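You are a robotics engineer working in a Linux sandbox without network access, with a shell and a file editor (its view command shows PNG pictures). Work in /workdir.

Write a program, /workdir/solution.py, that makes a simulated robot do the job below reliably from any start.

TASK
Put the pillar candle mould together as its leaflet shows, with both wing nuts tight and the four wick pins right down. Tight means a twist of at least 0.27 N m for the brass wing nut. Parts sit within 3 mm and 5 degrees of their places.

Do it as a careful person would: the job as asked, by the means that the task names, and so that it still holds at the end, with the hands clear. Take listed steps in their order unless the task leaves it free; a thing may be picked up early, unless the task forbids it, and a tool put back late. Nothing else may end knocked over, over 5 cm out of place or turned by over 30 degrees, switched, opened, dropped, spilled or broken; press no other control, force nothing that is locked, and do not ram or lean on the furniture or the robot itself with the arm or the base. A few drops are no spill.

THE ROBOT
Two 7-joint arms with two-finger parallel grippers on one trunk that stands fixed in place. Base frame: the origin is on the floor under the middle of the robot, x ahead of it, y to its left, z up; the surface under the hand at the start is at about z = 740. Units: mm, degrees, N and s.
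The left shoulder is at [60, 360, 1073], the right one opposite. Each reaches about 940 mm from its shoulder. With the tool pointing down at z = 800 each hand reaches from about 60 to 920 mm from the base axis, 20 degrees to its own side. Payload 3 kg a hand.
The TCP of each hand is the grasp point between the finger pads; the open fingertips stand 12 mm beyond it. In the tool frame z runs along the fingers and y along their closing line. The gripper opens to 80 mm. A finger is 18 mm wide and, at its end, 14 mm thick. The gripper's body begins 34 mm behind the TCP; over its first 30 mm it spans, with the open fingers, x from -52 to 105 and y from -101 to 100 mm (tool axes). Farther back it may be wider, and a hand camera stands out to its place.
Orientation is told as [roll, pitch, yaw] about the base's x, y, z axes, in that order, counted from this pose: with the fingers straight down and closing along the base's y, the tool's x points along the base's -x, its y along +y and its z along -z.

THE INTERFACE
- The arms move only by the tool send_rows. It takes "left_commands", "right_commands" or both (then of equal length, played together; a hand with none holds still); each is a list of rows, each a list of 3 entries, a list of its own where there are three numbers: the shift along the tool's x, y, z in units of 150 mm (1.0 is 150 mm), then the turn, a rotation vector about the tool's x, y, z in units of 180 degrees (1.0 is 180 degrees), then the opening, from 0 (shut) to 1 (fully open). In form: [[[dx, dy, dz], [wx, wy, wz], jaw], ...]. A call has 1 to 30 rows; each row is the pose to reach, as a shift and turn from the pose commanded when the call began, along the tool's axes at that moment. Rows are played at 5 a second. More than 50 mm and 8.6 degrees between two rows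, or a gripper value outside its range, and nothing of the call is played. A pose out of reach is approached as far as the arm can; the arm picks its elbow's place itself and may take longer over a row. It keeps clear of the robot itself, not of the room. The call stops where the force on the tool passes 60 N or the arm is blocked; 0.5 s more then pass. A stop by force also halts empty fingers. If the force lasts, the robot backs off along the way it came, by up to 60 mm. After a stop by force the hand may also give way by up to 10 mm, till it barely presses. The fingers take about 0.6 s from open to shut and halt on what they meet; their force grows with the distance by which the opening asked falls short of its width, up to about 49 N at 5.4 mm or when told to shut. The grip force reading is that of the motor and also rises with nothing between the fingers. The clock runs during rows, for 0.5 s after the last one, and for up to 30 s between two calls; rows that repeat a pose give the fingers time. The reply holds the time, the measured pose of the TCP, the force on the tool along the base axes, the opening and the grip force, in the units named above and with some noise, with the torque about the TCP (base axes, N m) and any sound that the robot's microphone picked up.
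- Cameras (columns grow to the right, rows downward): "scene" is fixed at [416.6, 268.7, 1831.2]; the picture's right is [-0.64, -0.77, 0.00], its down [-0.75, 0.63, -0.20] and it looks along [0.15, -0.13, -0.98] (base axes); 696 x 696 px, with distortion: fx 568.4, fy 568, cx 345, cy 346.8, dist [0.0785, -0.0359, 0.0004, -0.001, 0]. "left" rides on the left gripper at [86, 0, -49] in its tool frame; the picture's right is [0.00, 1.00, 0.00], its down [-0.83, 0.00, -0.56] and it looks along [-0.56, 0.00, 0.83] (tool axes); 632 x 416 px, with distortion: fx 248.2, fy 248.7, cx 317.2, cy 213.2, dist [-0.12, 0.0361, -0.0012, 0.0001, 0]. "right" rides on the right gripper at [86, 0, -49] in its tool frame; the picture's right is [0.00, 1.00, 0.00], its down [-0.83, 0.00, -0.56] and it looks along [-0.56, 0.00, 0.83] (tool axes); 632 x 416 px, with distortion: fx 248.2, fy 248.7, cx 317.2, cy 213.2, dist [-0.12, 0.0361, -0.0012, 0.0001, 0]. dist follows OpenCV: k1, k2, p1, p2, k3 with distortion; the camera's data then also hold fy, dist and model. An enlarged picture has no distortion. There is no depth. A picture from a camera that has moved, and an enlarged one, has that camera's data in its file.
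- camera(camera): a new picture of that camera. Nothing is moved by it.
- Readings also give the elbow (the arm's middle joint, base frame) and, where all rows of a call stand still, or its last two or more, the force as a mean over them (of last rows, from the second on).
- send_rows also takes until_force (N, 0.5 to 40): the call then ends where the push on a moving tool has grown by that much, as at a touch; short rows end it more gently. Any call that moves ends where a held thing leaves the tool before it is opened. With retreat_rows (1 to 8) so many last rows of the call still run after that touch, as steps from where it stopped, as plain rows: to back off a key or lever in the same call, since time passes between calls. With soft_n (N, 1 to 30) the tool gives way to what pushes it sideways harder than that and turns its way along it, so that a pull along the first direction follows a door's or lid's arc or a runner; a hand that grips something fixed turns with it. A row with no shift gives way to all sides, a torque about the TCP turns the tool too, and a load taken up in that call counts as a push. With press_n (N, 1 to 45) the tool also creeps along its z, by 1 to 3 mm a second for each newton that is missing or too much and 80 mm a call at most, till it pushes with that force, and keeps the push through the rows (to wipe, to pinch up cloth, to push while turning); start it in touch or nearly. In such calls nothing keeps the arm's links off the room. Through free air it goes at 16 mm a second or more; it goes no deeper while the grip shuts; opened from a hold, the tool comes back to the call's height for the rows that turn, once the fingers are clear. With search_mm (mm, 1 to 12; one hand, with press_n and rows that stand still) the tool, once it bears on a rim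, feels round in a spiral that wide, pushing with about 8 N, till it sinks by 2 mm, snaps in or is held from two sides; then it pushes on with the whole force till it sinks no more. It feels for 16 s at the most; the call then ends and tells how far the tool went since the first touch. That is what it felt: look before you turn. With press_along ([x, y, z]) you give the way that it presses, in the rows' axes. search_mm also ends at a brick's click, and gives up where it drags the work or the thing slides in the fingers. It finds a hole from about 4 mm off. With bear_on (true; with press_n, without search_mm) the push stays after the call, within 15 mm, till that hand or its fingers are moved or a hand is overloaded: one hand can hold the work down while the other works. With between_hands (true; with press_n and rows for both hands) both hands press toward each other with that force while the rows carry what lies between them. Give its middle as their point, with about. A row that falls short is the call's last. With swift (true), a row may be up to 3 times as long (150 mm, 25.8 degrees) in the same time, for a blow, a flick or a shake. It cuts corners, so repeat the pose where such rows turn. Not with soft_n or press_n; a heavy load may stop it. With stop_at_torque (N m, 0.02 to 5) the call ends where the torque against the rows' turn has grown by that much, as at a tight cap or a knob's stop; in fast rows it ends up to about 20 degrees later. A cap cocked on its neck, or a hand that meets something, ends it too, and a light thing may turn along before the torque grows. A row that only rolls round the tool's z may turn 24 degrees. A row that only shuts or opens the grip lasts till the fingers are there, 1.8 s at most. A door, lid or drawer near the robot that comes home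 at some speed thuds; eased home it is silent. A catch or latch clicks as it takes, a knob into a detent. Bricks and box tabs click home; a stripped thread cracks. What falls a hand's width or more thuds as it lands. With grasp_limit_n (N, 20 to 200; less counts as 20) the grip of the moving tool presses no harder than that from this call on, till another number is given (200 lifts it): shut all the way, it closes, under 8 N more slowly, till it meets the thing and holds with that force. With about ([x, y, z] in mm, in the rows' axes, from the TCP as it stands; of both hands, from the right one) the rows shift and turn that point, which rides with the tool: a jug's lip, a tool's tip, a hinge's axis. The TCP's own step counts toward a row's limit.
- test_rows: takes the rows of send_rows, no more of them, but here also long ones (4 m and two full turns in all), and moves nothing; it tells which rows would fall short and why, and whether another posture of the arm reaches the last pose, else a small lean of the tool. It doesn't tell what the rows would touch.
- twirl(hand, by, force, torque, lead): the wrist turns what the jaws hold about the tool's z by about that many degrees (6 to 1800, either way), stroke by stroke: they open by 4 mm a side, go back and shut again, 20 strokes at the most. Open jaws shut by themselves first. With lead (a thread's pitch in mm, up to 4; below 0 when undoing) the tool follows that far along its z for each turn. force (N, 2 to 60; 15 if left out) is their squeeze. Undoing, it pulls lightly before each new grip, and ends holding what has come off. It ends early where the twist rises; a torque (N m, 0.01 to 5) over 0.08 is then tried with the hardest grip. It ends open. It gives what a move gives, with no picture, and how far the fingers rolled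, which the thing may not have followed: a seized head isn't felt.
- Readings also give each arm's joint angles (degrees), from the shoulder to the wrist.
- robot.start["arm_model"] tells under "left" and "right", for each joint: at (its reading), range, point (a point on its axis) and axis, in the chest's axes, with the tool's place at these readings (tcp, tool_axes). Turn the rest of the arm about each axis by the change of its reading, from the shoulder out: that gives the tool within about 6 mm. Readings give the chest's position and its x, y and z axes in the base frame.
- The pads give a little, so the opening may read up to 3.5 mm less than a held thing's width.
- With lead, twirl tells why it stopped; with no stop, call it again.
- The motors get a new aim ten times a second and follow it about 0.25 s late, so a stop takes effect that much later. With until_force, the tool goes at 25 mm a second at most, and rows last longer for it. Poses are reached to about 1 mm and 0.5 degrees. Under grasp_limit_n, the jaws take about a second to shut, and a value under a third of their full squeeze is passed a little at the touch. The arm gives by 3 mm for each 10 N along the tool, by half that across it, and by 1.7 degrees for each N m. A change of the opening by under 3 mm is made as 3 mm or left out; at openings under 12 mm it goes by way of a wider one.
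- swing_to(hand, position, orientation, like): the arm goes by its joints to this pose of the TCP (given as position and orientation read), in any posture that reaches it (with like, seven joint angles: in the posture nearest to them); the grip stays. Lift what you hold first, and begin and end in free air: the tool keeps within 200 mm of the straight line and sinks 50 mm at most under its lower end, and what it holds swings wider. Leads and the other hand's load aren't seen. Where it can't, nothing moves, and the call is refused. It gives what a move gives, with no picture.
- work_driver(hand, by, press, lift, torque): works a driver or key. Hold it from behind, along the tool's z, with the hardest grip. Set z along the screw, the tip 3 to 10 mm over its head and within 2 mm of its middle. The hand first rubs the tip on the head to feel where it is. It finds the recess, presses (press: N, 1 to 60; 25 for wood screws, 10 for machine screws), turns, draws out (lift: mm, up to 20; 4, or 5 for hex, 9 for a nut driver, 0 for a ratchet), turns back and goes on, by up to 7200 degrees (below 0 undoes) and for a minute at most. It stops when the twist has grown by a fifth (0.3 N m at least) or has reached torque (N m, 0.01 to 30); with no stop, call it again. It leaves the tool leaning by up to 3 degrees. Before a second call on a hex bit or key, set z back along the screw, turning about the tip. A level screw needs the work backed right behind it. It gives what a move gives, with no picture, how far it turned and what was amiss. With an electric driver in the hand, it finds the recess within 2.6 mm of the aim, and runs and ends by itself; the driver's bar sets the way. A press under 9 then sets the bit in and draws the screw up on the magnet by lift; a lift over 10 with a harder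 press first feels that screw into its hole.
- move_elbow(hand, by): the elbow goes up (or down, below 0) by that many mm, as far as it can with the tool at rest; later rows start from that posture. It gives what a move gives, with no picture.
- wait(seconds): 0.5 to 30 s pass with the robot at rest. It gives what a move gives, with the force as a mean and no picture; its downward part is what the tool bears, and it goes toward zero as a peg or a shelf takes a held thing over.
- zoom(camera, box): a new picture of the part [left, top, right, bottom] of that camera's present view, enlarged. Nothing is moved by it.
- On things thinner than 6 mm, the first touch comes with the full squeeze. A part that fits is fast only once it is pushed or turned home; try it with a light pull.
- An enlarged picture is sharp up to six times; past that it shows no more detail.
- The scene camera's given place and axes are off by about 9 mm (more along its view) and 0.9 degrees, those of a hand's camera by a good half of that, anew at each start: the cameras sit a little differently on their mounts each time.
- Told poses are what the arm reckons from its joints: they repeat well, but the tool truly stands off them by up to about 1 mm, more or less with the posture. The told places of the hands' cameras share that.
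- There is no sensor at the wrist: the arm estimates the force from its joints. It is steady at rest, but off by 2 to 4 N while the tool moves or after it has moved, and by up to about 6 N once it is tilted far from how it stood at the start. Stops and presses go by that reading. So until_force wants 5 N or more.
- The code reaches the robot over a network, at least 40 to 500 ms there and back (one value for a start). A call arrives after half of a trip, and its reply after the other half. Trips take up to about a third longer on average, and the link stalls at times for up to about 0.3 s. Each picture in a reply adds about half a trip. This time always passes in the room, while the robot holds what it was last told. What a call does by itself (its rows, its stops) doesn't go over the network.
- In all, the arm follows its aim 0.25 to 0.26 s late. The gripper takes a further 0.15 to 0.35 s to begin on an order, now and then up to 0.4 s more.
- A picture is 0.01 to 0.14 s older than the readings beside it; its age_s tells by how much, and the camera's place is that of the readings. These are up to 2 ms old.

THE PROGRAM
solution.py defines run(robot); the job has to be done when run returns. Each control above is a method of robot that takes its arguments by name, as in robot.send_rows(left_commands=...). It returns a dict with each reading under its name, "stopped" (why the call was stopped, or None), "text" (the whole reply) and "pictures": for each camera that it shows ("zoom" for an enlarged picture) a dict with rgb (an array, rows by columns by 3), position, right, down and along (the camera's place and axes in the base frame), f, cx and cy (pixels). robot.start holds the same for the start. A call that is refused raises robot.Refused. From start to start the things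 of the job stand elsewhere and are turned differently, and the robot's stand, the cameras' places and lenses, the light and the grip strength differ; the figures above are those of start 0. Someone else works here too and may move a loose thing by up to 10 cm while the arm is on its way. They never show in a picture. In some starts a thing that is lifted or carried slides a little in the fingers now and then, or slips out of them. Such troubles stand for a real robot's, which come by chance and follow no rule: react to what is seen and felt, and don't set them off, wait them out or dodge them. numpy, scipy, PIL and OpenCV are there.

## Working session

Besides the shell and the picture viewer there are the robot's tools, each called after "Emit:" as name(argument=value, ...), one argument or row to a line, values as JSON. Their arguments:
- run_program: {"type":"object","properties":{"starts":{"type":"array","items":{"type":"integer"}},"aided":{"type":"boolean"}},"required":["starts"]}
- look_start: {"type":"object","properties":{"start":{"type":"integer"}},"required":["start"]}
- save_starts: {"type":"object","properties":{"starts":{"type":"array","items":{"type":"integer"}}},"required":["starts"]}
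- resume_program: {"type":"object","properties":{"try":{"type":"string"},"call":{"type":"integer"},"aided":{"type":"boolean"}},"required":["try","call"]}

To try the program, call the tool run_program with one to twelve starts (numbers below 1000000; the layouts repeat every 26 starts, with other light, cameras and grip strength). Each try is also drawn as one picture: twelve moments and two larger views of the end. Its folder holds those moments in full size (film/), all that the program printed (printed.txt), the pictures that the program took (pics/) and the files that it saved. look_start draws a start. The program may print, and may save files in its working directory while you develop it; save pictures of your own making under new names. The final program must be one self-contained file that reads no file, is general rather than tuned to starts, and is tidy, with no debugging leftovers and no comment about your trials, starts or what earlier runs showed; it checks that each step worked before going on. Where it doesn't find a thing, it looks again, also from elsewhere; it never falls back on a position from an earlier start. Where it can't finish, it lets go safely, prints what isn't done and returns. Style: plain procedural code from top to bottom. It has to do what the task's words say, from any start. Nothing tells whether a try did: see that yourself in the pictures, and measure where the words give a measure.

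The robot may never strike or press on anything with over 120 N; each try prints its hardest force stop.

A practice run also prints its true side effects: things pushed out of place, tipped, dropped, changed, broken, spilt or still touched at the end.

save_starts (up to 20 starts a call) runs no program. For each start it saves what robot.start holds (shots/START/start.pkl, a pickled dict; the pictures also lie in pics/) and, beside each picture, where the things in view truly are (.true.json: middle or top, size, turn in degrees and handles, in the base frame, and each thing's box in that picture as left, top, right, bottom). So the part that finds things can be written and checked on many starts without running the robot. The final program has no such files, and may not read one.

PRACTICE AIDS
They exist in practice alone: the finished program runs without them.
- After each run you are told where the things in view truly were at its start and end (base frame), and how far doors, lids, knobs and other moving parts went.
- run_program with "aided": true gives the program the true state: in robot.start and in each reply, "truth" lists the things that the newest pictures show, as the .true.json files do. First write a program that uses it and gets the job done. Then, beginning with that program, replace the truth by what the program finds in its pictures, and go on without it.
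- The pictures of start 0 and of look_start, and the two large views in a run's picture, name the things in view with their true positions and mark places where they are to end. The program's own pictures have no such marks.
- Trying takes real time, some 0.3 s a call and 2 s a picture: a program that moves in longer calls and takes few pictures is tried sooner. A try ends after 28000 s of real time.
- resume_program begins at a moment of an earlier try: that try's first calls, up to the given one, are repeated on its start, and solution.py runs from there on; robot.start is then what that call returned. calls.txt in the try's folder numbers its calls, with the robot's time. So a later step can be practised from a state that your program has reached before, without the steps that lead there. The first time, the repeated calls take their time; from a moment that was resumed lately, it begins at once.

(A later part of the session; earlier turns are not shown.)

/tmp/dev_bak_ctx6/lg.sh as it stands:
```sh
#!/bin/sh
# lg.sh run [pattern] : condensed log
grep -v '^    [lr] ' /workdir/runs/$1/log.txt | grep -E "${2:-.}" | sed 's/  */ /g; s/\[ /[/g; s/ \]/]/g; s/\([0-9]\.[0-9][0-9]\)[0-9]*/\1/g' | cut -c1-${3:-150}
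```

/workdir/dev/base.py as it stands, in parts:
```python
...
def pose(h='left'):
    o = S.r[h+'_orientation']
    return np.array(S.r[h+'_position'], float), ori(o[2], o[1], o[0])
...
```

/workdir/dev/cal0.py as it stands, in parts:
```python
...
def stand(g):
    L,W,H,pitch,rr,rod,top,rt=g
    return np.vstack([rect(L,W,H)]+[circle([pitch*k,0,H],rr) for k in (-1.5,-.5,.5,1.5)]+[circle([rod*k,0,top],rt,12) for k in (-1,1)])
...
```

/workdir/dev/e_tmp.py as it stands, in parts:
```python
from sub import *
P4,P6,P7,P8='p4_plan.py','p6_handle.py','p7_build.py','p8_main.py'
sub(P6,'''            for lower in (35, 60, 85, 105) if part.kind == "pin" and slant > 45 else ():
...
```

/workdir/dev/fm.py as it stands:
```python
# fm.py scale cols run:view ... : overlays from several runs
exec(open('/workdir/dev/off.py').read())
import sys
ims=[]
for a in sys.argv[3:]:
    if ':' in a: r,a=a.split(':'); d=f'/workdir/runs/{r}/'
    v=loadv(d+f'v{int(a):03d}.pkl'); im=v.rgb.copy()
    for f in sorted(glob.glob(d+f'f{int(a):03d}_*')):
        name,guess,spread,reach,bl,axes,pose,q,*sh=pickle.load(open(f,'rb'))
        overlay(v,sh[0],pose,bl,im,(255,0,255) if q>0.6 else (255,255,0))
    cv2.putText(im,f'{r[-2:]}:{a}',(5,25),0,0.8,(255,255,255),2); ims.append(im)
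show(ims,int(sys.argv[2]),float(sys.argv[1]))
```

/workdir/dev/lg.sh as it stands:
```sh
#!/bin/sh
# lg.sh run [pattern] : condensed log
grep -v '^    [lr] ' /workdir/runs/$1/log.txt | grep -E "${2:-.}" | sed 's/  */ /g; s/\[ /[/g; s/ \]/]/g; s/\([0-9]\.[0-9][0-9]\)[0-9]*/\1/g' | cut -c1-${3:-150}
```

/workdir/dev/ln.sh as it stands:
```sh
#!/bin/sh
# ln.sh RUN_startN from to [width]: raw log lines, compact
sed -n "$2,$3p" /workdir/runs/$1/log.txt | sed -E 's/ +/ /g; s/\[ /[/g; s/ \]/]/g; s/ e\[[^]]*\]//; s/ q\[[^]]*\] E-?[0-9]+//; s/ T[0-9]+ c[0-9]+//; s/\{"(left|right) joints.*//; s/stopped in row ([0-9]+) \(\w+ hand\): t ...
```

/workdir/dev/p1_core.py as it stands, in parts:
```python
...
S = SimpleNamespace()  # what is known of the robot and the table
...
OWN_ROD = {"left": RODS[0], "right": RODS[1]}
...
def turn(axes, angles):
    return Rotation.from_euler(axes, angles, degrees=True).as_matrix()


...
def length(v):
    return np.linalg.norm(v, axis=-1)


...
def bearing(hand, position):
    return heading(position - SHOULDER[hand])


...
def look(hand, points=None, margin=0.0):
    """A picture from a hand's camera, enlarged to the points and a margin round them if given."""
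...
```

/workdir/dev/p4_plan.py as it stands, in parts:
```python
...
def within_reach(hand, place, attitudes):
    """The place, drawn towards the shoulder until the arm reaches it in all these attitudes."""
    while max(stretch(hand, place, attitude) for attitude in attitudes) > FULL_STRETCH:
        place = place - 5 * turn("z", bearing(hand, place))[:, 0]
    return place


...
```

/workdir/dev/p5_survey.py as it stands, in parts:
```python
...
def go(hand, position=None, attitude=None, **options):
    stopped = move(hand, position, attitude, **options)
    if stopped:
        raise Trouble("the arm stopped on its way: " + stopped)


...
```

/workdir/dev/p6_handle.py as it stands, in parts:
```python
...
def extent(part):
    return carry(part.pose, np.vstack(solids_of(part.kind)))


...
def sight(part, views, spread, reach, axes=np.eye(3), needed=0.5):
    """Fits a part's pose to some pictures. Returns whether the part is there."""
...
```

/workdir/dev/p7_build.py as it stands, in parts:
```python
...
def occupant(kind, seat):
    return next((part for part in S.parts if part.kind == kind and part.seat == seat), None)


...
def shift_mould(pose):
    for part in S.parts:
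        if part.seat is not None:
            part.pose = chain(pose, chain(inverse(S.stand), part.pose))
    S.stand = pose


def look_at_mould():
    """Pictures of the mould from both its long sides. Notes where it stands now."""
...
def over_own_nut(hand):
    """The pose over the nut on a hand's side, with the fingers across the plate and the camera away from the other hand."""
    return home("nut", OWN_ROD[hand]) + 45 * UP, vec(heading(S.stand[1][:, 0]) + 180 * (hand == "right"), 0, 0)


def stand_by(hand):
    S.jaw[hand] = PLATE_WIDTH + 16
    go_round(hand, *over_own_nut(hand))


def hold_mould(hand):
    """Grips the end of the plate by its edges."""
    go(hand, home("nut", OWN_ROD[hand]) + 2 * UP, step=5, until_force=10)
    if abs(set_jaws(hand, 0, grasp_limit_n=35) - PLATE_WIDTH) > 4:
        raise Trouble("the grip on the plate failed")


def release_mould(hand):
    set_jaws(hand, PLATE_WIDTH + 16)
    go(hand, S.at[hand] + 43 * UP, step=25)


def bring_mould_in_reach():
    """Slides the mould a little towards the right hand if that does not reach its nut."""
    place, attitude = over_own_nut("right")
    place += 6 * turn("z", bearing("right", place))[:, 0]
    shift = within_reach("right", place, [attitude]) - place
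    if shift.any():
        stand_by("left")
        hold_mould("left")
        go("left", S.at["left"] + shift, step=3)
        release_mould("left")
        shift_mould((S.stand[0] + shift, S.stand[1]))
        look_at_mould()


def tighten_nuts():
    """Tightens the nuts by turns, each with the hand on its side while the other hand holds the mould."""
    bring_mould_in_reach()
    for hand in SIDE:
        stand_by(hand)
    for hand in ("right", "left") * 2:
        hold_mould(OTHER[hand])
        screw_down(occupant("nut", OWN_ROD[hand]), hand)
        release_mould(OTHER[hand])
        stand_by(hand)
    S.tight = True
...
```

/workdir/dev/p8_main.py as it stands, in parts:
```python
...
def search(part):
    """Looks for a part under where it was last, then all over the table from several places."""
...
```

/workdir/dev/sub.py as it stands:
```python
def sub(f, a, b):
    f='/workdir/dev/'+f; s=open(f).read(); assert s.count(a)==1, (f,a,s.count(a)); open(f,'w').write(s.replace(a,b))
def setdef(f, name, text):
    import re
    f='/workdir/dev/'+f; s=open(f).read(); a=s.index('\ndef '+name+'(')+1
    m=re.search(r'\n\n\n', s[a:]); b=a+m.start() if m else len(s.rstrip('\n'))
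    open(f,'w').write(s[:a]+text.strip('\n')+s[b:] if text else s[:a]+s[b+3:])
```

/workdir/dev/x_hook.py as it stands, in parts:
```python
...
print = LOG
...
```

```bash
cd /workdir/dev; for r in 053_start37 053_start33 053_start30 053_start40 053_start52 053_start41 053_start34 054_start38 054_start64; do echo == $r; grep -A14 "screw_down.*right" /workdir/runs/$r/log.txt | grep "fit nut" | head -3 | sed 's/  */ /g'; done; grep -n "^def \|^[A-Z_]* = " p1_core.py | cut -c1-170
```

```text
== 053_start37
 fit nut v115 q0.93 n51 d[-1.13 -0.17 0.32] r[ 0.02 -0.35 -0.44]
 fit nut v116 q0.88 n54 d[-1.54 -0.23 0.22] r[ 0.01 -0.34 -9.73]
 fit nut v120 q0.89 n64 d[-0.86 -0.26 0.15] r[ 0.07 -0.03 -4.6 ]
== 053_start33
 fit nut v90 q0.90 n58 d[ 0.18 -0.94 1.39] r[-0.08 0.02 -0.06]
 fit nut v91 q0.93 n54 d[-0.22 -0.78 0.03] r[ -0.22 0.03 -10.66]
 fit nut v95 q0.86 n44 d[ 0.28 -1.15 -0.28] r[ 0.07 -0.15 -2.08]
== 053_start30
 fit nut v112 q0.93 n52 d[-0.43 -0.77 0.69] r[ 0.01 -0.13 0.24]
 fit nut v113 q0.37 n23 d[-0.37 -1.13 0.04] r[0. 0.07 0.64]
 fit nut v117 q0.93 n51 d[-2.3 -0.69 -0.47] r[ 0.08 -0.27 -8.48]
== 053_start40
 fit nut v103 q0.92 n49 d[ 0.63 -0.13 0.35] r[-0.09 -0.05 0.09]
 fit nut v104 q0.90 n53 d[ 0.52 -0.21 -0.06] r[-0.19 -0.04 -9.98]
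 fit nut v108 q0.87 n65 d[-0.37 0.11 -0.37] r[ 0.01 -0.06 -2.54]
== 053_start52
 fit nut v92 q0.97 n68 d[0.48 0.36 1.04] r[0.01 0.11 0.4 ]
 fit nut v93 q0.93 n54 d[0.68 0.3 0.04] r[-0.15 -0.07 -7.31]
 fit nut v97 q0.87 n48 d[ 0.02 -0.12 -0.23] r[-0.06 -0.06 -3.56]
== 053_start41
 fit nut v149 q0.91 n52 d[-0.54 -0.17 1.01] r[-0.25 -0.17 0.05]
 fit nut v150 q0.87 n53 d[-0.56 -0.39 -0.09] r[-0.2 -0.21 -7.91]
 fit nut v154 q0.83 n48 d[-1.31 -0.33 -0.64] r[-0.09 -0.03 -5.49]
== 053_start34
 fit nut v103 q0.94 n64 d[ 0.24 -0.92 1.97] r[-0.02 0.01 -0.88]
 fit nut v104 q0.52 n34 d[ 0.38 -1.17 -0.38] r[-0.03 0.01 2.17]
 fit nut v104 q0.33 n24 d[ 0.29 -1.07 -0.28] r[-0.03 0.09 10.84]
== 054_start38
 fit nut v120 q0.96 n64 d[0.29 0.47 0.67] r[-0.11 -0.04 0.53]
 fit nut v121 q0.88 n53 d[ 0.14 0.39 -0.22] r[ -0.17 -0.04 -10.26]
 fit nut v126 q0.93 n57 d[-0.34 0.25 -0.75] r[-0.02 -0.01 -3.62]
== 054_start64
 fit nut v108 q0.92 n70 d[-0.53 2.98 -1.86] r[-0.21 0.03 1.39]
 fit nut v118 q0.96 n70 d[-0.71 3.13 -1.47] r[-0.19 0.04 0.9 ]
 fit nut v128 q0.89 n65 d[-0.36 3.24 -1.73] r[-0.22 0.03 0.3 ]
13:S = SimpleNamespace()  # what is known of the robot and the table
15:UP = np.array([0.0, 0.0, 1.0])
16:SHOULDER = {"left": np.array([60.0, 360.0, 1073.0]), "right": np.array([60.0, -360.0, 1073.0])}
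17:FULL_STRETCH = 716.0  # from shoulder to wrist
18:SIDE = {"left": 1, "right": -1}
19:OTHER = {"left": "right", "right": "left"}
20:PARK = {"left": np.array([380.0, 520.0, 1100.0]), "right": np.array([380.0, -520.0, 1100.0])}
22:SEATS = (-81.0, -27.0, 27.0, 81.0)  # along the stand, from its middle
23:RODS = (-128.0, 128.0)
24:OWN_ROD = {"left": RODS[0], "right": RODS[1]}
25:HOLES = (-63.0, -21.0, 21.0, 63.0)  # along the pin holder
29:THREAD_PITCH = 1.25
31:NUT_CAGE = 20.0  # at this opening a nut cannot slip out sideways
33:TIP = 12.0  # from the TCP to the finger tips
34:GRIP_HEIGHT = {"plug": 18.5, "tube": 58.0, "plate": 13.0, "nut": 15.0, "guide": 19.5, "pin": 114.0}  # TCP over foot
35:WIDTH = {"plug": 46.0, "tube": 43.0, "plate": 28.0, "nut": 39.0, "guide": 37.5, "pin": 13.0}  # where they are gripped
36:FALLS_UPRIGHT = {"plug": 48, "tube": 12, "plate": 15, "nut": 36, "guide": 48, "pin": 0}  # let go with less lean than this, a part stands up
37:LOOKS_NEARER = {"plug": 1.1, "plate": 1.7}  # to the camera, by so much, when held
38:ASKEW = 22.0  # the closing fingers straighten a round part that leans less than this
39:KEYED = ("plate", "nut")  # these are gripped along their own x
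40:PLACES = {"plug": SEATS, "tube": SEATS, "plate": (0.0,), "nut": RODS, "guide": SEATS, "pin": SEATS}  # the leaflet's order
41:HOME = {"plug": 12.0, "tube": 25.0, "plate": 95.0, "nut": 103.0, "guide": 97.4, "pin": 13.0}  # foot over table, in place
42:ENTRY = {"plug": 4.0, "tube": 9.0, "plate": 18.0, "nut": 10.0, "guide": 6.0, "pin": 99.4}  # how far each part goes in
43:LATER = {"nut": 8.5, "pin": 22.0}  # these are let go so far short, then screwed or pressed home
44:HIGHEST = {"plug": 1.0, "tube": 5.0}  # a part that stops higher over its place, or else 3 mm, stands on a rim
45:HOST = {"tube": "plug", "nut": "plate", "guide": "plate", "pin": "guide"}
46:PATCH = {"plug": 21.0, "tube": 24.0, "plate": 10.0, "nut": 11.0, "guide": 17.0, "pin": 7.0}  # radius of its colour
47:SEEN_AT = {"plug": 10.0, "tube": TUBE_HEIGHT, "nut": 9.0, "guide": 13.0, "pin": 113.0}  # heights of their tell-tales
56:def vec(*values):
60:def turn(axes, angles):
64:def wrap(angle, period=360):
68:def heading(direction):
72:def length(v):
76:def frame(attitude):
80:def carry(pose, points):
84:def chain(first, second):
88:def inverse(pose):
92:def upright(position, yaw=0.0):
96:def lean(pose):
100:def ring(radius, z, x=0.0):
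105:def drum(radius, low, high, x=0.0):
109:def block(xs, ys, zs):
113:def wing(side):
118:def shape_of(solids, marks=(), shades=None):
123:SHAPES = {  # each has its origin under its middle
141:def reading(hand, name):
145:def tool_pose(hand):
149:def bearing(hand, position):
153:def tool_attitude(hand):
162:def resync(hand):
166:def send(hand, rows, **options):
171:def row(shift, rotation, opening):
175:def move(hand, position=None, attitude=None, step=45.0, swing=8.0, rest=1, **options):
201:def set_jaws(hand, opening, **options):
207:def pause(seconds=0.5):
213:def camera_pose(picture):
218:def nudged(pose, change):
222:def project(view, points, eye=None):
234:def fingers(opening):
244:def cover(view, pieces, grow):
253:def look(hand, points=None, margin=0.0):
276:def aim(hand, target, distance, attitude):
282:def begin(robot):
```

```bash
cd /workdir/dev; python3 - <<'E'
import re
def d(f,n):
    s=open(f).read()
    m=re.search(r'^def %s\(.*?(?=^def |^# ---|\Z)'%n,s,re.S|re.M); print(m.group(0).rstrip()); print()
for n in ('fit','solve_mount'): d('p2_vision.py',n)
d('p6_handle.py','sight'); d('p4_plan.py','vantages'); d('p1_core.py','look'); d('p1_core.py','move')
E
cat > df.py <<'E'
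import re,sys,glob
for n in sys.argv[1:]:
    for f in sorted(glob.glob('/workdir/dev/p[0-9]_*.py')):
        m=re.search(r'^def %s\(.*?(?=^def |^# ---|\Z)'%n,open(f).read(),re.S|re.M)
        if m: print('#',f[-14:]); print(m.group(0).rstrip()); print()
E
```

```text
def fit(views, shape, guess, spread, reach=0.0, blockers=(), axes=np.eye(3)):
    """Fits a shape's pose to the edges in some pictures.

    spread says how far the guess may be off along and about the axes, reach how far to search first.
    Returns the pose, the share of the outline that lies on edges, and the matched edges.
    """
    def posed(change):
        change = change * spread
        return guess[0] + axes @ change[:3], Rotation.from_rotvec(axes @ change[3:], degrees=True).as_matrix() @ guess[1]

    change, spread = np.zeros(6), np.array(spread, float)
    for window in [0] * bool(reach) + [9, 6, 4, 2.5, 2.5]:
        matches, total = [], 0
        for view in views:
            points, normals, shades = outline(view, shape, posed(change), blockers)
            if len(points) < 10:
                continue
            pixels, total = project(view, carry(posed(change), points)), total + len(points)
            if window:
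                edges, found = nearest_edges(view, pixels, normals, shades, window)
            else:
                shift, _ = best_shift(view, pixels, normals, shades, reach * scale_at(view, carry(guess, points)))
                edges, found = pixels + shift, slice(None)
            matches.append((view, points[found], normals[found], edges[found]))
        if total < 10:
            return guess, 0.0, []

        def errors(trial):
            misfits = np.concatenate([misfit(match, posed(trial)) for match in matches])
            return np.r_[soften(misfits, max(window / 4, 0.7) if window else 20) * np.sqrt(100 / total), trial]
        change = least_squares(errors, change, method="lm", x_scale="jac", max_nfev=120).x
    pose = posed(change)
    return pose, sum((abs(misfit(match, pose)) < 1.5).sum() for match in matches) / total, matches

def solve_mount(hand, matches, stand, stand_spread):
    """Finds how a camera truly sits on its hand, from the stand's edges in several pictures."""
    def errors(x):
        pose = chain(stand, upright(x[6:9], x[9]))
        misfits = [soften(misfit(m, pose, nudged(m[0].told, x[:6])), 0.8) * np.sqrt(30 / len(m[1])) for m in matches]
        return np.r_[np.concatenate(misfits), x[:6] / vec(5, 5, 8, 0.6, 0.6, 0.6) / 2, x[6:] / stand_spread / 2]
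    x = least_squares(errors, np.zeros(10), x_scale="jac").x
    S.mount_error[hand] = x[:6]
    return chain(stand, upright(x[6:9], x[9]))

def sight(part, views, spread, reach, axes=np.eye(3), needed=0.5):
    """Fits a part's pose to some pictures. Returns whether the part is there."""
    pieces = rods(S.stand) + silhouettes(part)
    blockers = [piece for piece in pieces if any(in_front(view, piece, part) for view in views)]
    pose, quality, _ = fit(views, visible_shape(part), part.pose, spread, reach, blockers, axes)
    if quality > needed:
        part.pose = pose
    return quality > needed

def vantages(hand, target):
    """Two poses from which a hand's camera sees a place from different sides."""
    around, options = obstacles(), []
    for distance in (170, 240, 320, 420):
        for attitude in ((yaw, tilt, 0) for yaw in yaws(hand, target, 30) for tilt in (0, 15)):
            position = aim(hand, target, distance, attitude)
            eye = carry((position, frame(attitude)), S.mount[hand][0])
            screened = (gaps(np.linspace(target, eye, 30)[6:], around) < 8).any()
            options.append((hand, position, attitude, distance / 20 + 20 * screened))
    first = cheapest(options, 80)
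    if not first:
        return []
    apart = [min(length((frame(option[2]) - frame(first.attitude)) @ S.mount[hand][1][:, 2]), 0.75) for option in options]
    return first, cheapest([(*way, cost - 25 * angle) for (*way, cost), angle in zip(options, apart)], 80)

def look(hand, points=None, margin=0.0):
    """A picture from a hand's camera, enlarged to the points and a margin round them if given."""
    if points is None:
        picture = S.robot.camera(camera=hand)["pictures"][hand]
    else:
        eye = nudged(chain(tool_pose(hand), S.mount[hand]), S.mount_error[hand])
        pixels = project(SimpleNamespace(eye=eye, lens=S.lens[hand]), points)
        size = vec(*S.lens[hand]["rgb"].shape[1::-1])
        scale = S.lens[hand]["f"] / length(np.atleast_2d(points) - eye[0]).min()
        low, high = (pixels.min(0) - margin * scale).clip(0, size), (pixels.max(0) + margin * scale).clip(0, size)
        half = size / 2 * np.clip(max(*(high - low) / size, scale / 4.5), 0.2, 0.98)
        middle = ((low + high) / 2).clip(half, size - half)
        box = [int(round(v)) for v in np.r_[middle - half, middle + half]]
        picture = S.robot.zoom(camera=hand, box=box)["pictures"]["zoom"]
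    told = camera_pose(picture)
    view = SimpleNamespace(hand=hand, lens=picture, rgb=picture["rgb"], told=told,
                           eye=nudged(told, S.mount_error[hand]), tool=chain(told, inverse(S.mount[hand])))
    view.soft = cv2.GaussianBlur(np.float32(view.rgb), (0, 0), 0.8)
    own = [carry(view.tool, piece) for piece in fingers(reading(hand, "opening"))]
    view.hidden = cover(view, own, int(picture["f"] / (90 if hand in S.calibrated else 25)))
    return view

def move(hand, position=None, attitude=None, step=45.0, swing=8.0, rest=1, **options):
    """Goes straight to a pose. Returns why the arm stopped early, or None."""
    goal = S.at[hand] if position is None else np.array(position, float)
    end = S.att[hand] if attitude is None else np.array(attitude, float)
    while True:
        start, begin = S.at[hand], S.att[hand]
        axes = frame(begin)
        count = int(max(1, np.ceil(length(goal - start) / step), np.ceil(length(end - begin) / swing)))
        rows = []
        for k in range(1, min(count, 20) + 1):
            S.at[hand], S.att[hand] = start + (goal - start) * k / count, begin + (end - begin) * k / count
            rotation = Rotation.from_matrix(axes.T @ frame(S.att[hand])).as_rotvec(degrees=True)
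            rows.append(row((S.at[hand] - start) @ axes, rotation, S.jaw[hand]))
        stopped = send(hand, rows + rows[-1:] * rest, **options)
        off, askew = reading(hand, "position") - S.at[hand], tool_attitude(hand) - S.att[hand]
        free = reading(hand, "contact_force")[2] < 5
        if stopped or free and (length(off) > 2.5 or length(askew) > 1.5):
            resync(hand)
        elif free:
            S.at[hand], S.att[hand] = S.at[hand] + 0.4 * off, S.att[hand] + 0.4 * askew
        if not stopped and length(off) > 12:
            stopped = "fell short"
        if stopped or count <= 20:
            return stopped
```

```bash
cd /workdir/dev; mkdir -p bak12; cp p?_*.py bak12/; python3 df.py nudged within_reach; python3 - <<'E'
from sub import *
setdef('p7_build.py','bring_mould_in_reach','''def bring_mould_in_reach():
    """Slides the mould a little towards the right hand if that does not reach its nut."""
    for _ in range(3):
        place, attitude = over_own_nut("right")
        place += 2 * turn("z", bearing("right", place))[:, 0]
        shift = within_reach("right", place, [attitude]) - place
        if not shift.any():
            return
        stand_by("left")
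        hold_mould("left")
        go("left", S.at["left"] + shift * (1 + 10 / length(shift)), step=3)  # the far end lags behind
        release_mould("left")
        shift_mould((S.stand[0] + shift, S.stand[1]))
        look_at_mould()


def true_up_camera(hand):
    """Corrects a camera that was calibrated from afar, by where it shows the nut under the hand."""
    nut = occupant("nut", OWN_ROD[hand])
    known, view = nut.pose, look(hand, extent(nut), 15)
    if sight(nut, [view], (3, 3, 3, 0.3, 0.3, 10), 8, needed=0.6):
        S.mount_error[hand][:3] += (known[0] - nut.pose[0]) @ view.told[1]
    nut.pose = known
''')
sub('p7_build.py','''        stand_by(hand)
    for hand in ("right", "left") * 2:''','''        stand_by(hand)
    true_up_camera("right")
    for hand in ("right", "left") * 2:''')
E
./lg.sh 054_start28 . 130 | sed -n '/STATE pin/,$p' | grep -v "^ fit\|^ recog\|^examine\|^look_at\|^clear_hand\|^audit" | head -120
```

```text
# dev/p1_core.py
def nudged(pose, change):
    return chain(pose, (change[:3], Rotation.from_rotvec(change[3:], degrees=True).as_matrix()))

# dev/p4_plan.py
def within_reach(hand, place, attitudes):
    """The place, drawn towards the shoulder until the arm reaches it in all these attitudes."""
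    while max(stretch(hand, place, attitude) for attitude in attitudes) > FULL_STRETCH:
        place = place - 5 * turn("z", bearing(hand, place))[:, 0]
    return place

STATE pin t1853.3
=== pin -81.0 t1853.3 T2238
pick pin@[747.04 -164.65 735.7] namespace(hand='left', position=array([
insert pin@[741.75 -162.31 735.71] -81.0 -138.62
DROP pin 6 7
Setback: the pin has left the fingers
search pin@[639.42 261.12 855.41]
EXAMINE pin 0.0 [638.31 265.5 847.63] 25.41
STRAY [748. -164. 842.7] 0.62
STRAY [748. 524. 738.7] 0.57
STRAY [848. 528. 738.7] 0.47
STRAY [816. 488. 770.7] 0.37
STRAY [784. -232. 746.7] 0.36
STRAY [668. 524. 738.7] 0.34
EXAMINE pin 0.90 [746.92 -160.23 841.87] 20.08
STATE pin t1990.1
=== pin -81.0 t1990.1 T2340
pick pin@[781.04 -142.96 735.7] namespace(hand='left', position=array([
insert pin@[782.41 -139.75 735.7] -81.0 -54.58
Setback: forced pin set-down
set_down pin@[638.2 261.33 855.74]
EXAMINE pin 0.84 [470.36 244.11 739.07] 86.89
STATE pin t2088.1
=== pin -81.0 t2088.1 T2419
pick pin@[712.53 -146.62 740.75] namespace(hand='left', position=array([
EXAMINE pin 0.88 [747.44 -160.56 841.1] 8.96
insert pin@[730.92 -157.58 734.74] -81.0 -126.60
ARM [-0.03 0.13 -0.] 0.92
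REST pin 23.99 [-0.3 -0.1 1.8]
ARM [-0.89 -0.15 0.] 0.44
Setback: the guide for the pin is not in its place
set_down pin@[638.08 261.37 850.85]
EXAMINE pin 0.85 [484.58 60.17 738.91] 86.94
A guide is not in its place.
search guide@[638.61 261.57 828.1]
EXAMINE guide 0.90 [635.88 259.41 839.26] 22.63
pick guide@[634.34 257.19 832.78] namespace(hand='left', position=array([6
set_down guide@[634.14 256.73 832.71]
EXAMINE guide 0.90 [647.72 465.35 737.67] 0.52
STATE guide t2267.5
=== guide -81.0 t2267.5 T2603
pick guide@[647.74 465.41 730.7] namespace(hand='left', position=array([6
insert guide@[647.78 465.25 730.66] -81.0 95.34
ARM [-0.84 -0.01 0.] 0.89
REST guide 0.82 [-1.7 -0.3 -0.6]
STATE pin t2291.3
=== pin -81.0 t2291.3 T2635
pick pin@[500.82 347.22 733.24] namespace(hand='left', position=array([4
insert pin@[499.76 346.63 733.22] -81.0 -108.53
ARM [0.44 0.03 -0.] 0.86
REST pin -5.10 [-2.7 -2.7 1.1]
press_down pin@[639.14 262.83 760.61]
PRESS 5.19 [0.9 -0.6 -0.9] None
PRESS 5.29 [0. 0.4 2.7] None
PRESS 5.09 [-0.8 -0.9 2.9] None
Setback: the pin does not go right down
STATE pin t2378.1
=== pin -81.0 t2378.1 T2738
press_down pin@[638.45 262.29 748.17]
PRESS 5.09 [-1.6 0.9 -0.4] None
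PRESS 5.0 [-0.6 0.3 0.8] None
PRESS 4.79 [-1.8 0.8 2.5] None
Setback: the pin does not go right down
STATE pin t2431.9
=== pin -81.0 t2431.9 T2820
press_down pin@[639.75 261.85 747.42]
PRESS 4.69 [-0.2 -0.8 -1.5] None
PRESS 4.79 [-0.1 -0.1 2.2] None
PRESS 4.39 [-0.9 0.1 2.7] None
Setback: the pin does not go right down
STATE pin t2485.9
=== pin -81.0 t2485.9 T2900
press_down pin@[639.12 261.55 747.37]
PRESS 4.39 [-1. -0.9 -0.6] None
PRESS 4.29 [-0.5 -0.6 0.6] None
PRESS 4.5 [-1.3 0.9 3.2] None
Setback: the pin does not go right down
STATE pin t2542.4
=== pin -81.0 t2542.4 T2984
press_down pin@[639.14 261.43 747.24]
PRESS 4.09 [0. 0. -0.2] None
PRESS 4.09 [-0.7 -0.1 1.6] None
PRESS 4.0 [-1.2 -0.5 3.2] None
Setback: the pin does not go right down
STATE pin t2602.2
=== pin -81.0 t2602.2 T3071
press_down pin@[638.95 261.45 746.93]
PRESS 4.09 [-0.8 -0.2 -0.6] None
PRESS 4.09 [0. 0.1 1.3] None
PRESS 4.09 [-0.9 1. 2.3] None
Setback: the pin does not go right down
STATE pin t2655.9
=== pin -81.0 t2655.9 T3157
press_down pin@[639.06 261.59 746.83]
PRESS 4.19 [1.3 -0.7 -0.3] None
PRESS -0.20 [-1.6 1.8 0.9] None
=== pin -27.0 t2674.5 T3196
pick pin@[538.4 153.25 733.17] namespace(hand='left', position=array([4
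insert pin@[537.31 153.49 733.15] -27.0 -119.77
ARM [0.25 0.6 -0.] 0.92
REST pin -4.75 [-1.6 -0.8 0.1]
press_down pin@[640.79 207.93 760.94]
PRESS -0.30 [-1.3 0.4 -0.7] None
=== pin 27.0 t2714.1 T3248
pick pin@[817.98 -118.29 735.7] namespace(hand='left', position=array([
insert pin@[816.21 -116.93 735.69] 27.0 -148.64
ARM [-0.46 0.1 0.] 0.85
REST pin -4.69 [-0.4 0.5 -0.8]
press_down pin@[642.29 152.07 761.01]
PRESS -0.10 [0. 0.2 -0.8] None
=== pin 81.0 t2762.7 T3309
pick pin@[861.45 -98.31 735.7] namespace(hand='right', position=array([
insert pin@[858.03 -94.33 735.63] 81.0 65.17
ARM [0.31 1.01 0.] 0.89
REST pin -4.85 [-2.3 1.6 -0.2]
press_down pin@[643.69 99.79 760.84]
PRESS -0.60 [-2.3 3.3 0.5] None
The mould is put together.
STATE end t2852.9
```

```bash
cd /workdir/dev; python3 - <<'E'
import glob,re
tot=0;bad=[]
for f in sorted(glob.glob('/workdir/runs/0[345]*/log.txt')):
    L=open(f).read().split('\n'); cur=None; seqs=[]
    for l in L:
        if l.startswith('press_down'):
            cur=[] if 'pin@' in l else None
            if cur is not None: seqs.append(cur)
        elif l.startswith('PRESS') and cur is not None:
            try: cur.append(round(float(l.split()[1]),1))
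            except: pass
    tot+=len(seqs)
    b=[s for s in seqs if len(s)>1]
    if b: print(f.split('/')[3],len(seqs),b)
print(tot)
E
sed -n 118,139p p1_core.py
```

```text
054_start28 10 [[5.2, 5.3, 5.1], [5.1, 5.0, 4.8], [4.7, 4.8, 4.4], [4.4, 4.3, 4.5], [4.1, 4.1, 4.0], [4.1, 4.1, 4.1], [4.2, -0.2]]
054_start36 2 [[10.0, 9.2, 9.0]]
134
def shape_of(solids, marks=(), shades=None):
    """Convex solids, convex marks on their top or bottom, and whether each mark is lighter (1) or darker (-1) inside."""
    return SimpleNamespace(solids=list(solids), marks=list(marks), shades=list(shades or [0] * len(marks)))


SHAPES = {  # each has its origin under its middle
    "plug": shape_of([drum(23, 1, 13), np.vstack([drum(18.7, 13, 19.5), ring(16.4, 22)])],
                     [ring(16.2, 22), ring(2.3, 0)]),
    "tube": shape_of([drum(21.8, 0, 70)], [ring(21.8, 70), ring(19.1, 69.2), ring(19.1, 0.8)], [1, -1, 0]),
    "guide": shape_of([drum(19.1, 6, 15.1), drum(14.5, 1, 6)],
                      [ring(19.1, 15.1), ring(11.9, 14.5), ring(6, 15.1), ring(11.9, 0.5), ring(2.4, 0)]),
    "pin": shape_of([np.vstack([drum(6.85, 101, 114.3), drum(5.8, 99.4, PIN_LENGTH)]), drum(1.85, 3, 99)]),
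    "nut": shape_of([drum(7.9, 0, 11), wing(1), wing(-1)]),
    "plate": shape_of([], [block((-142, 142), (-26, 26), (PLATE_THICK,))]
                      + [ring(15.5, PLATE_THICK, x) for x in SEATS]),
    "stand": shape_of([], [block((-147.8, 147.8), (-36.8, 36.8), (STAND_TOP,))]
                      + [ring(3, ROD_TOP, x) for x in RODS] + [ring(24.5, STAND_TOP, x) for x in SEATS]),
    "leaflet": shape_of([], [np.array([(x, *edge) for x in (-212.0, 212.0) for edge in ((0, 4), (145, 260))])]),
}


# ---------------------------------------------------------------- moving the arms
```

```bash
cd /workdir/dev; ./lg.sh 054_start36 . 130 | sed -n '/STATE pin/,$p' | grep -v "^ fit\|^ recog\|^examine\|^look_at\|^clear_hand\|^audit\|^STRAY\|^STATE\|^===" | sed 's/namespace(hand=//; s/, position.*//' | head -90 | tr '\n' ';'; echo; grep -n "insert pin" /workdir/runs/054_start28/log.txt
```

```text
unwind left;pick pin@[665.87 -121.61 752.5] 'left';insert pin@[663.49 -119.46 752.5] -81.0 -33.80;Setback: forced pin set-down;set_down pin@[666.23 222.7 871.92];EXAMINE pin 0.80 [514.81 381.03 754.95] 87.79;pick pin@[576.05 -137.79 752.5] 'left';insert pin@[578.63 -136.62 752.49] -81.0 32.22;ARM [-0.49 -0.08 -0.] 0.93;REST pin -4.69 [-1.4 -2.2 2.3];press_down pin@[666.83 221.49 777.8];PRESS -0.5 [-2.1 -2.7 0.7] None;pick pin@[618.61 -127.35 752.5] 'left';insert pin@[621.8 -128.05 752.52] -27.0 33.48;DROP pin 0 2;Setback: the pin has left the fingers;search pin@[666.28 168.6 872.18];EXAMINE pin 0.46 [664.31 166.96 867.95] 18.71;EXAMINE pin 0.38 [668.14 165.89 858.19] 36.48;EXAMINE pin 0.53 [752.28 508.18 756.02] 96.24;EXAMINE pin 0.46 [750.15 511.34 754.45] 91.58;EXAMINE pin 0.5 [661.9 165.36 875.65] 55.47;EXAMINE pin 0.0 [695.65 147.4 843.94] 42.59;EXAMINE pin 0.39 [667.4 169.45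 870.48] 53.81;EXAMINE pin 0.69 [603.41 523.68 797.65] 88.06;pick pin@[537.11 -146.19 752.5] 'left';insert pin@[534.09 -145.28 752.47] -27.0 -104.54;ARM [-0.38 0.07 -0.] 0.83;REST pin 93.16 [-3.4 -1.7 3.9];ARM [-0.36 -0.1 0.] 0.84;Setback: the arm stopped on its way: fell short;set_down pin@[666.57 167.94 875.88];While putting down: the arm stopped on its way: fell short;search pin@[666.57 167.94 875.88];EXAMINE pin 0.39 [668.02 170.43 859.3] 56.17;EXAMINE pin 0.38 [661.53 170.17 860.05] 38.37;EXAMINE pin 0.35 [666.15 172.04 870.42] 43.25;EXAMINE pin 0.50 [799.37 524.19 840.07] 98.38;EXAMINE pin 0.27 [786.24 557.85 887.3] 61.66;EXAMINE pin 0.19 [669.28 170.77 849.63] 53.87;EXAMINE pin 0.15 [691.08 528.44 850.18] 87.51;EXAMINE pin 0.91 [501.61 226.48 753.99] 88.16;pick pin@[407.32 376.23 750.81] 'left';insert pin@[407.32 375.27 750.81] -27.0 -128.44;ARM [0.29 0.23 -0.] 0.72;REST pin 92.53 [1.2 -1. 4.5];ARM [0.09 0.1 -0.] 0.66;REST pin 93.15 [0.9 -2.7 5.7];ARM [-0.04 -0.04 -0.] 0.69;REST pin 92.87 [2.2 -1.3 5.4];ARM [-0.05 -0.42 0.] 0.66;REST pin 93.00 [3.4 1.6 9.4];ARM [-0.11 -0.42 0.] 0.62;Setback: the arm stopped on its way: fell short;set_down pin@[665.55 169.05 876.17];While putting down: the arm stopped on its way: fell short;search pin@[665.55 169.05 876.17];EXAMINE pin 0.34 [660.4 165.78 863.33] 30.08;EXAMINE pin 0.38 [667.53 167.31 857.64] 30.58;EXAMINE pin 0.91 [485.37 46.97 754.59] 91.25;pick pin@[567.49 116.57 756.96] 'left';insert pin@[568.19 114.92 756.93] -27.0 -50.46;ARM [-0.43 0.34 -0.] 0.62;REST pin 76.93 [-0.7 0. -0.2];ARM [-0.14 0.51 -0.] 0.65;REST pin 76.62 [1.2 -1.3 0.1];ARM [0. 0.67 -0.] 0.64;REST pin 73.94 [0.7 -0.6 2.4];ARM [-0.23 0.01 -0.] 0.71;REST pin 76.32 [-1.4 -2. -0.2];ARM [0.06 0.54 -0.] 0.68;REST pin 73.34 [-0.2 -0.9 2.7];ARM [-0.21 0.8 -0.]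 0.71;REST pin 76.59 [1.1 -1.4 2.];ARM [-0.07 0.66 -0.] 0.73;REST pin 74.60 [0.4 0.5 2.2];ARM [-0. -0.47 0.] 0.64;REST pin 76.42 [1.2 -2.3 0.2];ARM [-0.15 0.62 -0.] 0.76;REST pin 66.02 [-1.5 -0.8 2.];ARM [-0.5 0.52 -0.] 0.71;REST pin 76.58 [-0.4 -0.6 1.4];Setback: the pin does not go into its place;set_down pin@[661.86 168.91 867.58];EXAMINE pin 0.84 [468.9 412.61 754.09] 86.89;unwind left;pick pin@[400.93 329.3 748.26] 'left';insert pin@[400.04 330.9 748.26] -27.0 -20.40;ARM [-0.51 0.22 -0.] 0.68;REST pin 93.03 [-1.8 -3.4 2.3];
1309:insert pin@[ 741.75 -162.31  735.71] -81.0 -138.62795710625946
1404:insert pin@[ 782.41 -139.75  735.7 ] -81.0 -54.58152858733685
1488:insert pin@[ 730.92 -157.58  734.74] -81.0 -126.60392812702945
1621:insert pin@[499.76 346.63 733.22] -81.0 -108.5341725842938
1938:insert pin@[537.31 153.49 733.15] -27.0 -119.77079669753405
1974:insert pin@[ 816.21 -116.93  735.69] 27.0 -148.64115052205682
2013:insert pin@[858.03 -94.33 735.63] 81.0 65.17462259512098
```

```bash
cd /workdir/dev; python3 df.py pick travel let_go set_down check_load in_holder; ./ln.sh 054_start28 1622 1645 130
```

```text
# v/p6_handle.py
def pick(part, grip):
    """Grips a part. Returns False if the grip does not suit the part as it is seen from close by."""
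    hand, attitude = grip.hand, grip.attitude
    offset, planned = grip.position - grip_point(part, attitude), grip_yaw(part)
    S.jaw[hand] = WIDTH[part.kind] + 13
    approach(part, grip)
    position = grip_point(part, attitude) + offset
    if part.kind in KEYED or ASKEW < lean(part.pose) < 180 - ASKEW:
        attitude[0] += wrap(grip_yaw(part) - planned, 180)
    if not cheapest([(hand, position, attitude, 0)], S.jaw[hand], part):
        return False
    go(hand, vec(*position[:2], position[2] + 25 if grip.gap > 8 else S.at[hand][2]), attitude)
    part.sure = False
    if move(hand, position, step=8, until_force=10) and length(S.at[hand] - position) > 2.5:
        S.balked.append((position, attitude))
        raise Trouble("the fingers do not get down to the " + part.kind)
    set_jaws(hand, 0, grasp_limit_n=20 if part.kind == "nut" and lean(part.pose) > 45 else 200)
    if not gripped(part, hand):
        set_jaws(hand, WIDTH[part.kind] + 13)
        raise Trouble("the grip on the " + part.kind + " failed")
    shift, axes = chain(inverse(tool_pose(hand)), part.pose)
    if part.kind not in KEYED and lean(part.pose) > 5:
        square = axes[:, 2] * ((1, 0, 1) if abs(axes[1, 2]) < 0.7 else (0, 1, 0))
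        straighten = Rotation.align_vectors([square], [axes[:, 2]])[0].as_matrix()
        shift, axes = straighten @ shift, straighten @ axes
    shift[1] = -GRIP_HEIGHT[part.kind] * axes[1, 2]
    part.hand, part.held = hand, (shift, axes if part.kind in KEYED else axes @ turn("z", heading(axes[1]) - 90))
    return True

# dev/p4_plan.py
def travel(hand, position, attitude):
    """Goes to a pose by a clear way, with the other arm parked."""
    park(OTHER[hand])
    go_round(hand, position, attitude)

# v/p6_handle.py
def let_go(part):
    hand = part.hand
    part.pose = chain(tool_pose(hand), part.held)
    set_jaws(hand, WIDTH[part.kind] + 11)
    part.held = None
    go(hand, S.at[hand] + 60 * UP, step=20)

# v/p6_handle.py
def set_down(part):
    """Puts a held part down on a free spot, as nearly upright as the hand can."""
    landing = cheapest(landings(part), WIDTH[part.kind] + 11)
    if not landing:
        raise Trouble("there is no room to put the " + part.kind + " down")
    hand, attitude = part.hand, landing.attitude
    spot = landing.position - resting(part, np.zeros(3), attitude)
    travel(hand, landing.position + 12 * UP, attitude)
    beyond = 0.7 if check_load(part) else 8
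    move(hand, resting(part, spot, attitude) - beyond * UP, step=3, until_force=8)
    let_go(part)
    if lean(part.pose) < 6 and part.kind != "pin":
        part.pose, part.sure = stood_on_table(part.pose), True
    else:
        confirm(part)

# v/p6_handle.py
def check_load(part):
    """Measures how a part lies in the fingers. Returns the picture, or None if the part is not made out."""
    part.pose = chain(tool_pose(part.hand), part.held)
    if not gripped(part, part.hand):
        raise Trouble("the " + part.kind + " has left the fingers")
    view = look(part.hand, extent(part), 12)
    spread = vec(2, 0.4, 2, 0.4, 1 if part.kind == "pin" else 3, 3 if part.kind == "nut" else 0.6)
    for slack, needed in ((1, 0.65), (3, 0.65 if part.kind == "plate" else 0.4)):
        if sight(part, [view], spread * slack, 6 * slack, view.tool[1], needed):
            shift, axes = chain(inverse(view.tool), part.pose)
            ray = shift - S.mount[part.hand][0]
            part.held = shift + LOOKS_NEARER.get(part.kind, 0) * ray / length(ray), axes
            return view
    return None

# v/p6_handle.py
def in_holder(pose):
    return lean(pose) < 6 and (abs(carry(inverse(S.holder), pose[0])) < (90, 27, 20)).all()

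 l 11r p[469.1 238.1 991.1] a[-105.4 44.8 -0.2] F[-0.5 -0.4 -3.] Tz-0.32 o12.2 g55.9 t2314.3 
 l 13r p[641.3 273.6 990.8] a[-108.3 -43.1 -0.1] F[-2.7 -1.8 1.4] Tz0.09 o12.2 g56.2 t2317.6 
 l 2r p[641.6 272. 969.] a[-108.3 -43.2 0.1] F[-1.6 -0.8 1.2] Tz-0.04 o12.2 g55.5 t2318.6 
 fit pin v304 q0.91 n86 d[1.46 0.46 0.09] r[-0.06 -0.5 0.1]
 fit guide v304 q0.86 n51 d[0.44 0.03 -0.] r[-0. 0. -0.]
ARM [0.44 0.03 -0.] 0.86
 l 2r p[641.2 270.7 961.9] a[-108.9 -42.7 0.] F[-0.9 -0.2 1.9] Tz-0.1 o12.2 g56.4 t2320.0 
 l 19r p[641.4 270.8 875.7] a[-108.9 -42.7 -0.1] F[-2.7 -2.7 1.1] Tz0.06 o12.2 g56.2 t2324.4 {'uf': 8} 
REST pin -5.10 [-2.7 -2.7 1.1]
 l 3r p[641.4 270.8 875.7] a[-108.9 -42.7 0.] F[-2.6 -2.5 1.2] Tz0.06 o24.5 g0.0 t2325.9 
 l 4r p[640.9 270.4 935.9] a[-108.9 -42.7 0.] F[-1.7 -0.9 0.7] Tz-0.09 o24.5 g0.1 t2327.3 
press_down pin@[639.14 262.83 760.61]
 l 7r p[638.8 262.7 930.9] a[-104.4 0.1 0.] F[-1.9 0.7 -0.2] Tz-0.17 o0.0 g39.9 t2329.4 
 l 2r p[638.2 263.4 916.8] a[-104.3 0.1 0.] F[-0.8 -0.5 0.2] Tz-0.09 o0.0 g39.2 t2330.4 
 l 3r p[638.2 263.4 916.8] a[-104.4 0.1 0.] F[-0.6 -0.5 0.3] Tz-0.09 o0.0 g39.1 t2331.7 
 l 2r p[638.1 262.3 905.8] a[-104.4 0.1 0.] F[-1. -0.9 -2.] Tz-0.02 o0.0 g39.0 t2332.7 
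 l 19r p[639.1 262.8 876.9] a[-104.4 0.1 0.] F[0.9 -0.6 -0.9] Tz-0.08 o0.0 g39.1 t2336.4 {'uf': 10} !15 changed by as much as 
PRESS 5.19 [0.9 -0.6 -0.9] None
 l 2r p[637.8 263.3 879.4] a[-104.3 0.1 0.] F[0.6 0.1 -1.6] Tz-0.14 o0.0 g38.5 t2337.4 
 l 11r p[638.8 262.8 877.] a[-104.4 0.2 -0.1] F[0. 0.4 2.7] Tz-0.1 o0.0 g39.2 t2339.6 {'uf': 25} !8 changed by as much as w 
PRESS 5.29 [0. 0.4 2.7] None
 l 2r p[637.3 263.7 878.6] a[-104.4 0.1 -0.1] F[0.8 0.5 -1.] Tz-0.15 o0.0 g39.3 t2340.7 
 l 13r p[637.8 263.2 876.8] a[-104.4 0.3 -0.2] F[-0.8 -0.9 2.9] Tz-0.09 o0.0 g39.2 t2343.4 {'uf': 40} !10 changed by as much as 
PRESS 5.09 [-0.8 -0.9 2.9] None
```

```bash
cd /workdir/dev; ./lg.sh 054_start29 . 130 | sed -n '/STATE tube/,$p' | grep -v "^ fit\|^examine\|^look_at\|^clear_hand\|^audit\|^STATE\|^===\|^ARM" | sed 's/namespace(hand=//; s/, position.*//; s/ recognise \w* //; s/ at \[.*//' | tail -n +1 | awk '/DROP tube/{c++} c>=2' | head -50 | tr '\n' ';'; ls /workdir/runs/054_start29 | grep -v "^[vf][0-9]"; ls /workdir/runs/054_start29/film
```

```text
DROP tube 3 8;Setback: the tube has left the fingers;search tube@[675.94 96.33 776.96];v[93, 94];EXAMINE tube 0.36 [679.06 82.04 757.16] 82.23;STRAY [708. 112. 827.1] 0.64;STRAY [828. 504. 763.1] 0.62;STRAY [804. 460. 795.1] 0.59;STRAY [720. 164. 819.1] 0.48;STRAY [776. 420. 827.1] 0.48;STRAY [704. 36. 739.1] 0.48;v[100, 101];EXAMINE tube 0.34 [700.59 151.26 820.51] 71.25;v[102, 103];EXAMINE tube 0.25 [810.35 523.72 793.61] 68.58;v[104, 105];EXAMINE tube 0.36 [796.49 463.97 793.61] 83.50;STRAY [668. 52. 739.1] 0.90;STRAY [704. 300. 739.1] 0.85;STRAY [640. 92. 779.1] 0.71;STRAY [792. 224. 747.1] 0.71;STRAY [668. 324. 803.1] 0.68;STRAY [708. 120. 843.1] 0.65;v[111, 112];EXAMINE tube 0.30 [681.73 83.19 780.01] 47.73;v[113, 114];EXAMINE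 tube 0.41 [699.83 302.8 751.34] 88.03;v[115, 116];EXAMINE tube 0.42 [673.11 93.3 799.74] 87.17;STRAY [668. 52. 739.1] 0.91;STRAY [700. 304. 739.1] 0.83;STRAY [788. 224. 747.1] 0.73;STRAY [644. 92. 787.1] 0.69;STRAY [796. -12. 747.1] 0.65;STRAY [728. 176. 827.1] 0.60;v[122, 123];EXAMINE tube 0.35 [789.84 215.38 766.03] 90.23;v[124, 125];EXAMINE tube 0.56 [795.6 -1.29 753.43] 93.12;v[126, 127];EXAMINE tube 0.46 [775.66 133.44 808.66] 88.81;Setback: a tube is nowhere to be seen;search tube@[675.94 96.33 776.96];v[135, 136];EXAMINE tube 0.39 [686.46 111.45 800.69] 46.66;STRAY [828. 504. 763.1] 0.65;STRAY [704. 116. 835.1] 0.63;STRAY [800. 456. 803.1] 0.61;STRAY [700. 32. 739.1] 0.50;STRAY [720. 164. 827.1] 0.50;calls.txt
end.state
film
film.png
log.txt
pics
plug.state
printed.txt
solution.py
tube.state
00_0s.png
01_50s.png
02_108s.png
03_240s.png
04_370s.png
05_570s.png
06_783s.png
07_978s.png
08_1208s.png
09_1660s.png
10_2062s.png
11_2540s.png
```

```bash
cd /workdir/dev; python3 fm.py 0.6 2 054_start29:100 101 115 116
```

```text
(no output)
```

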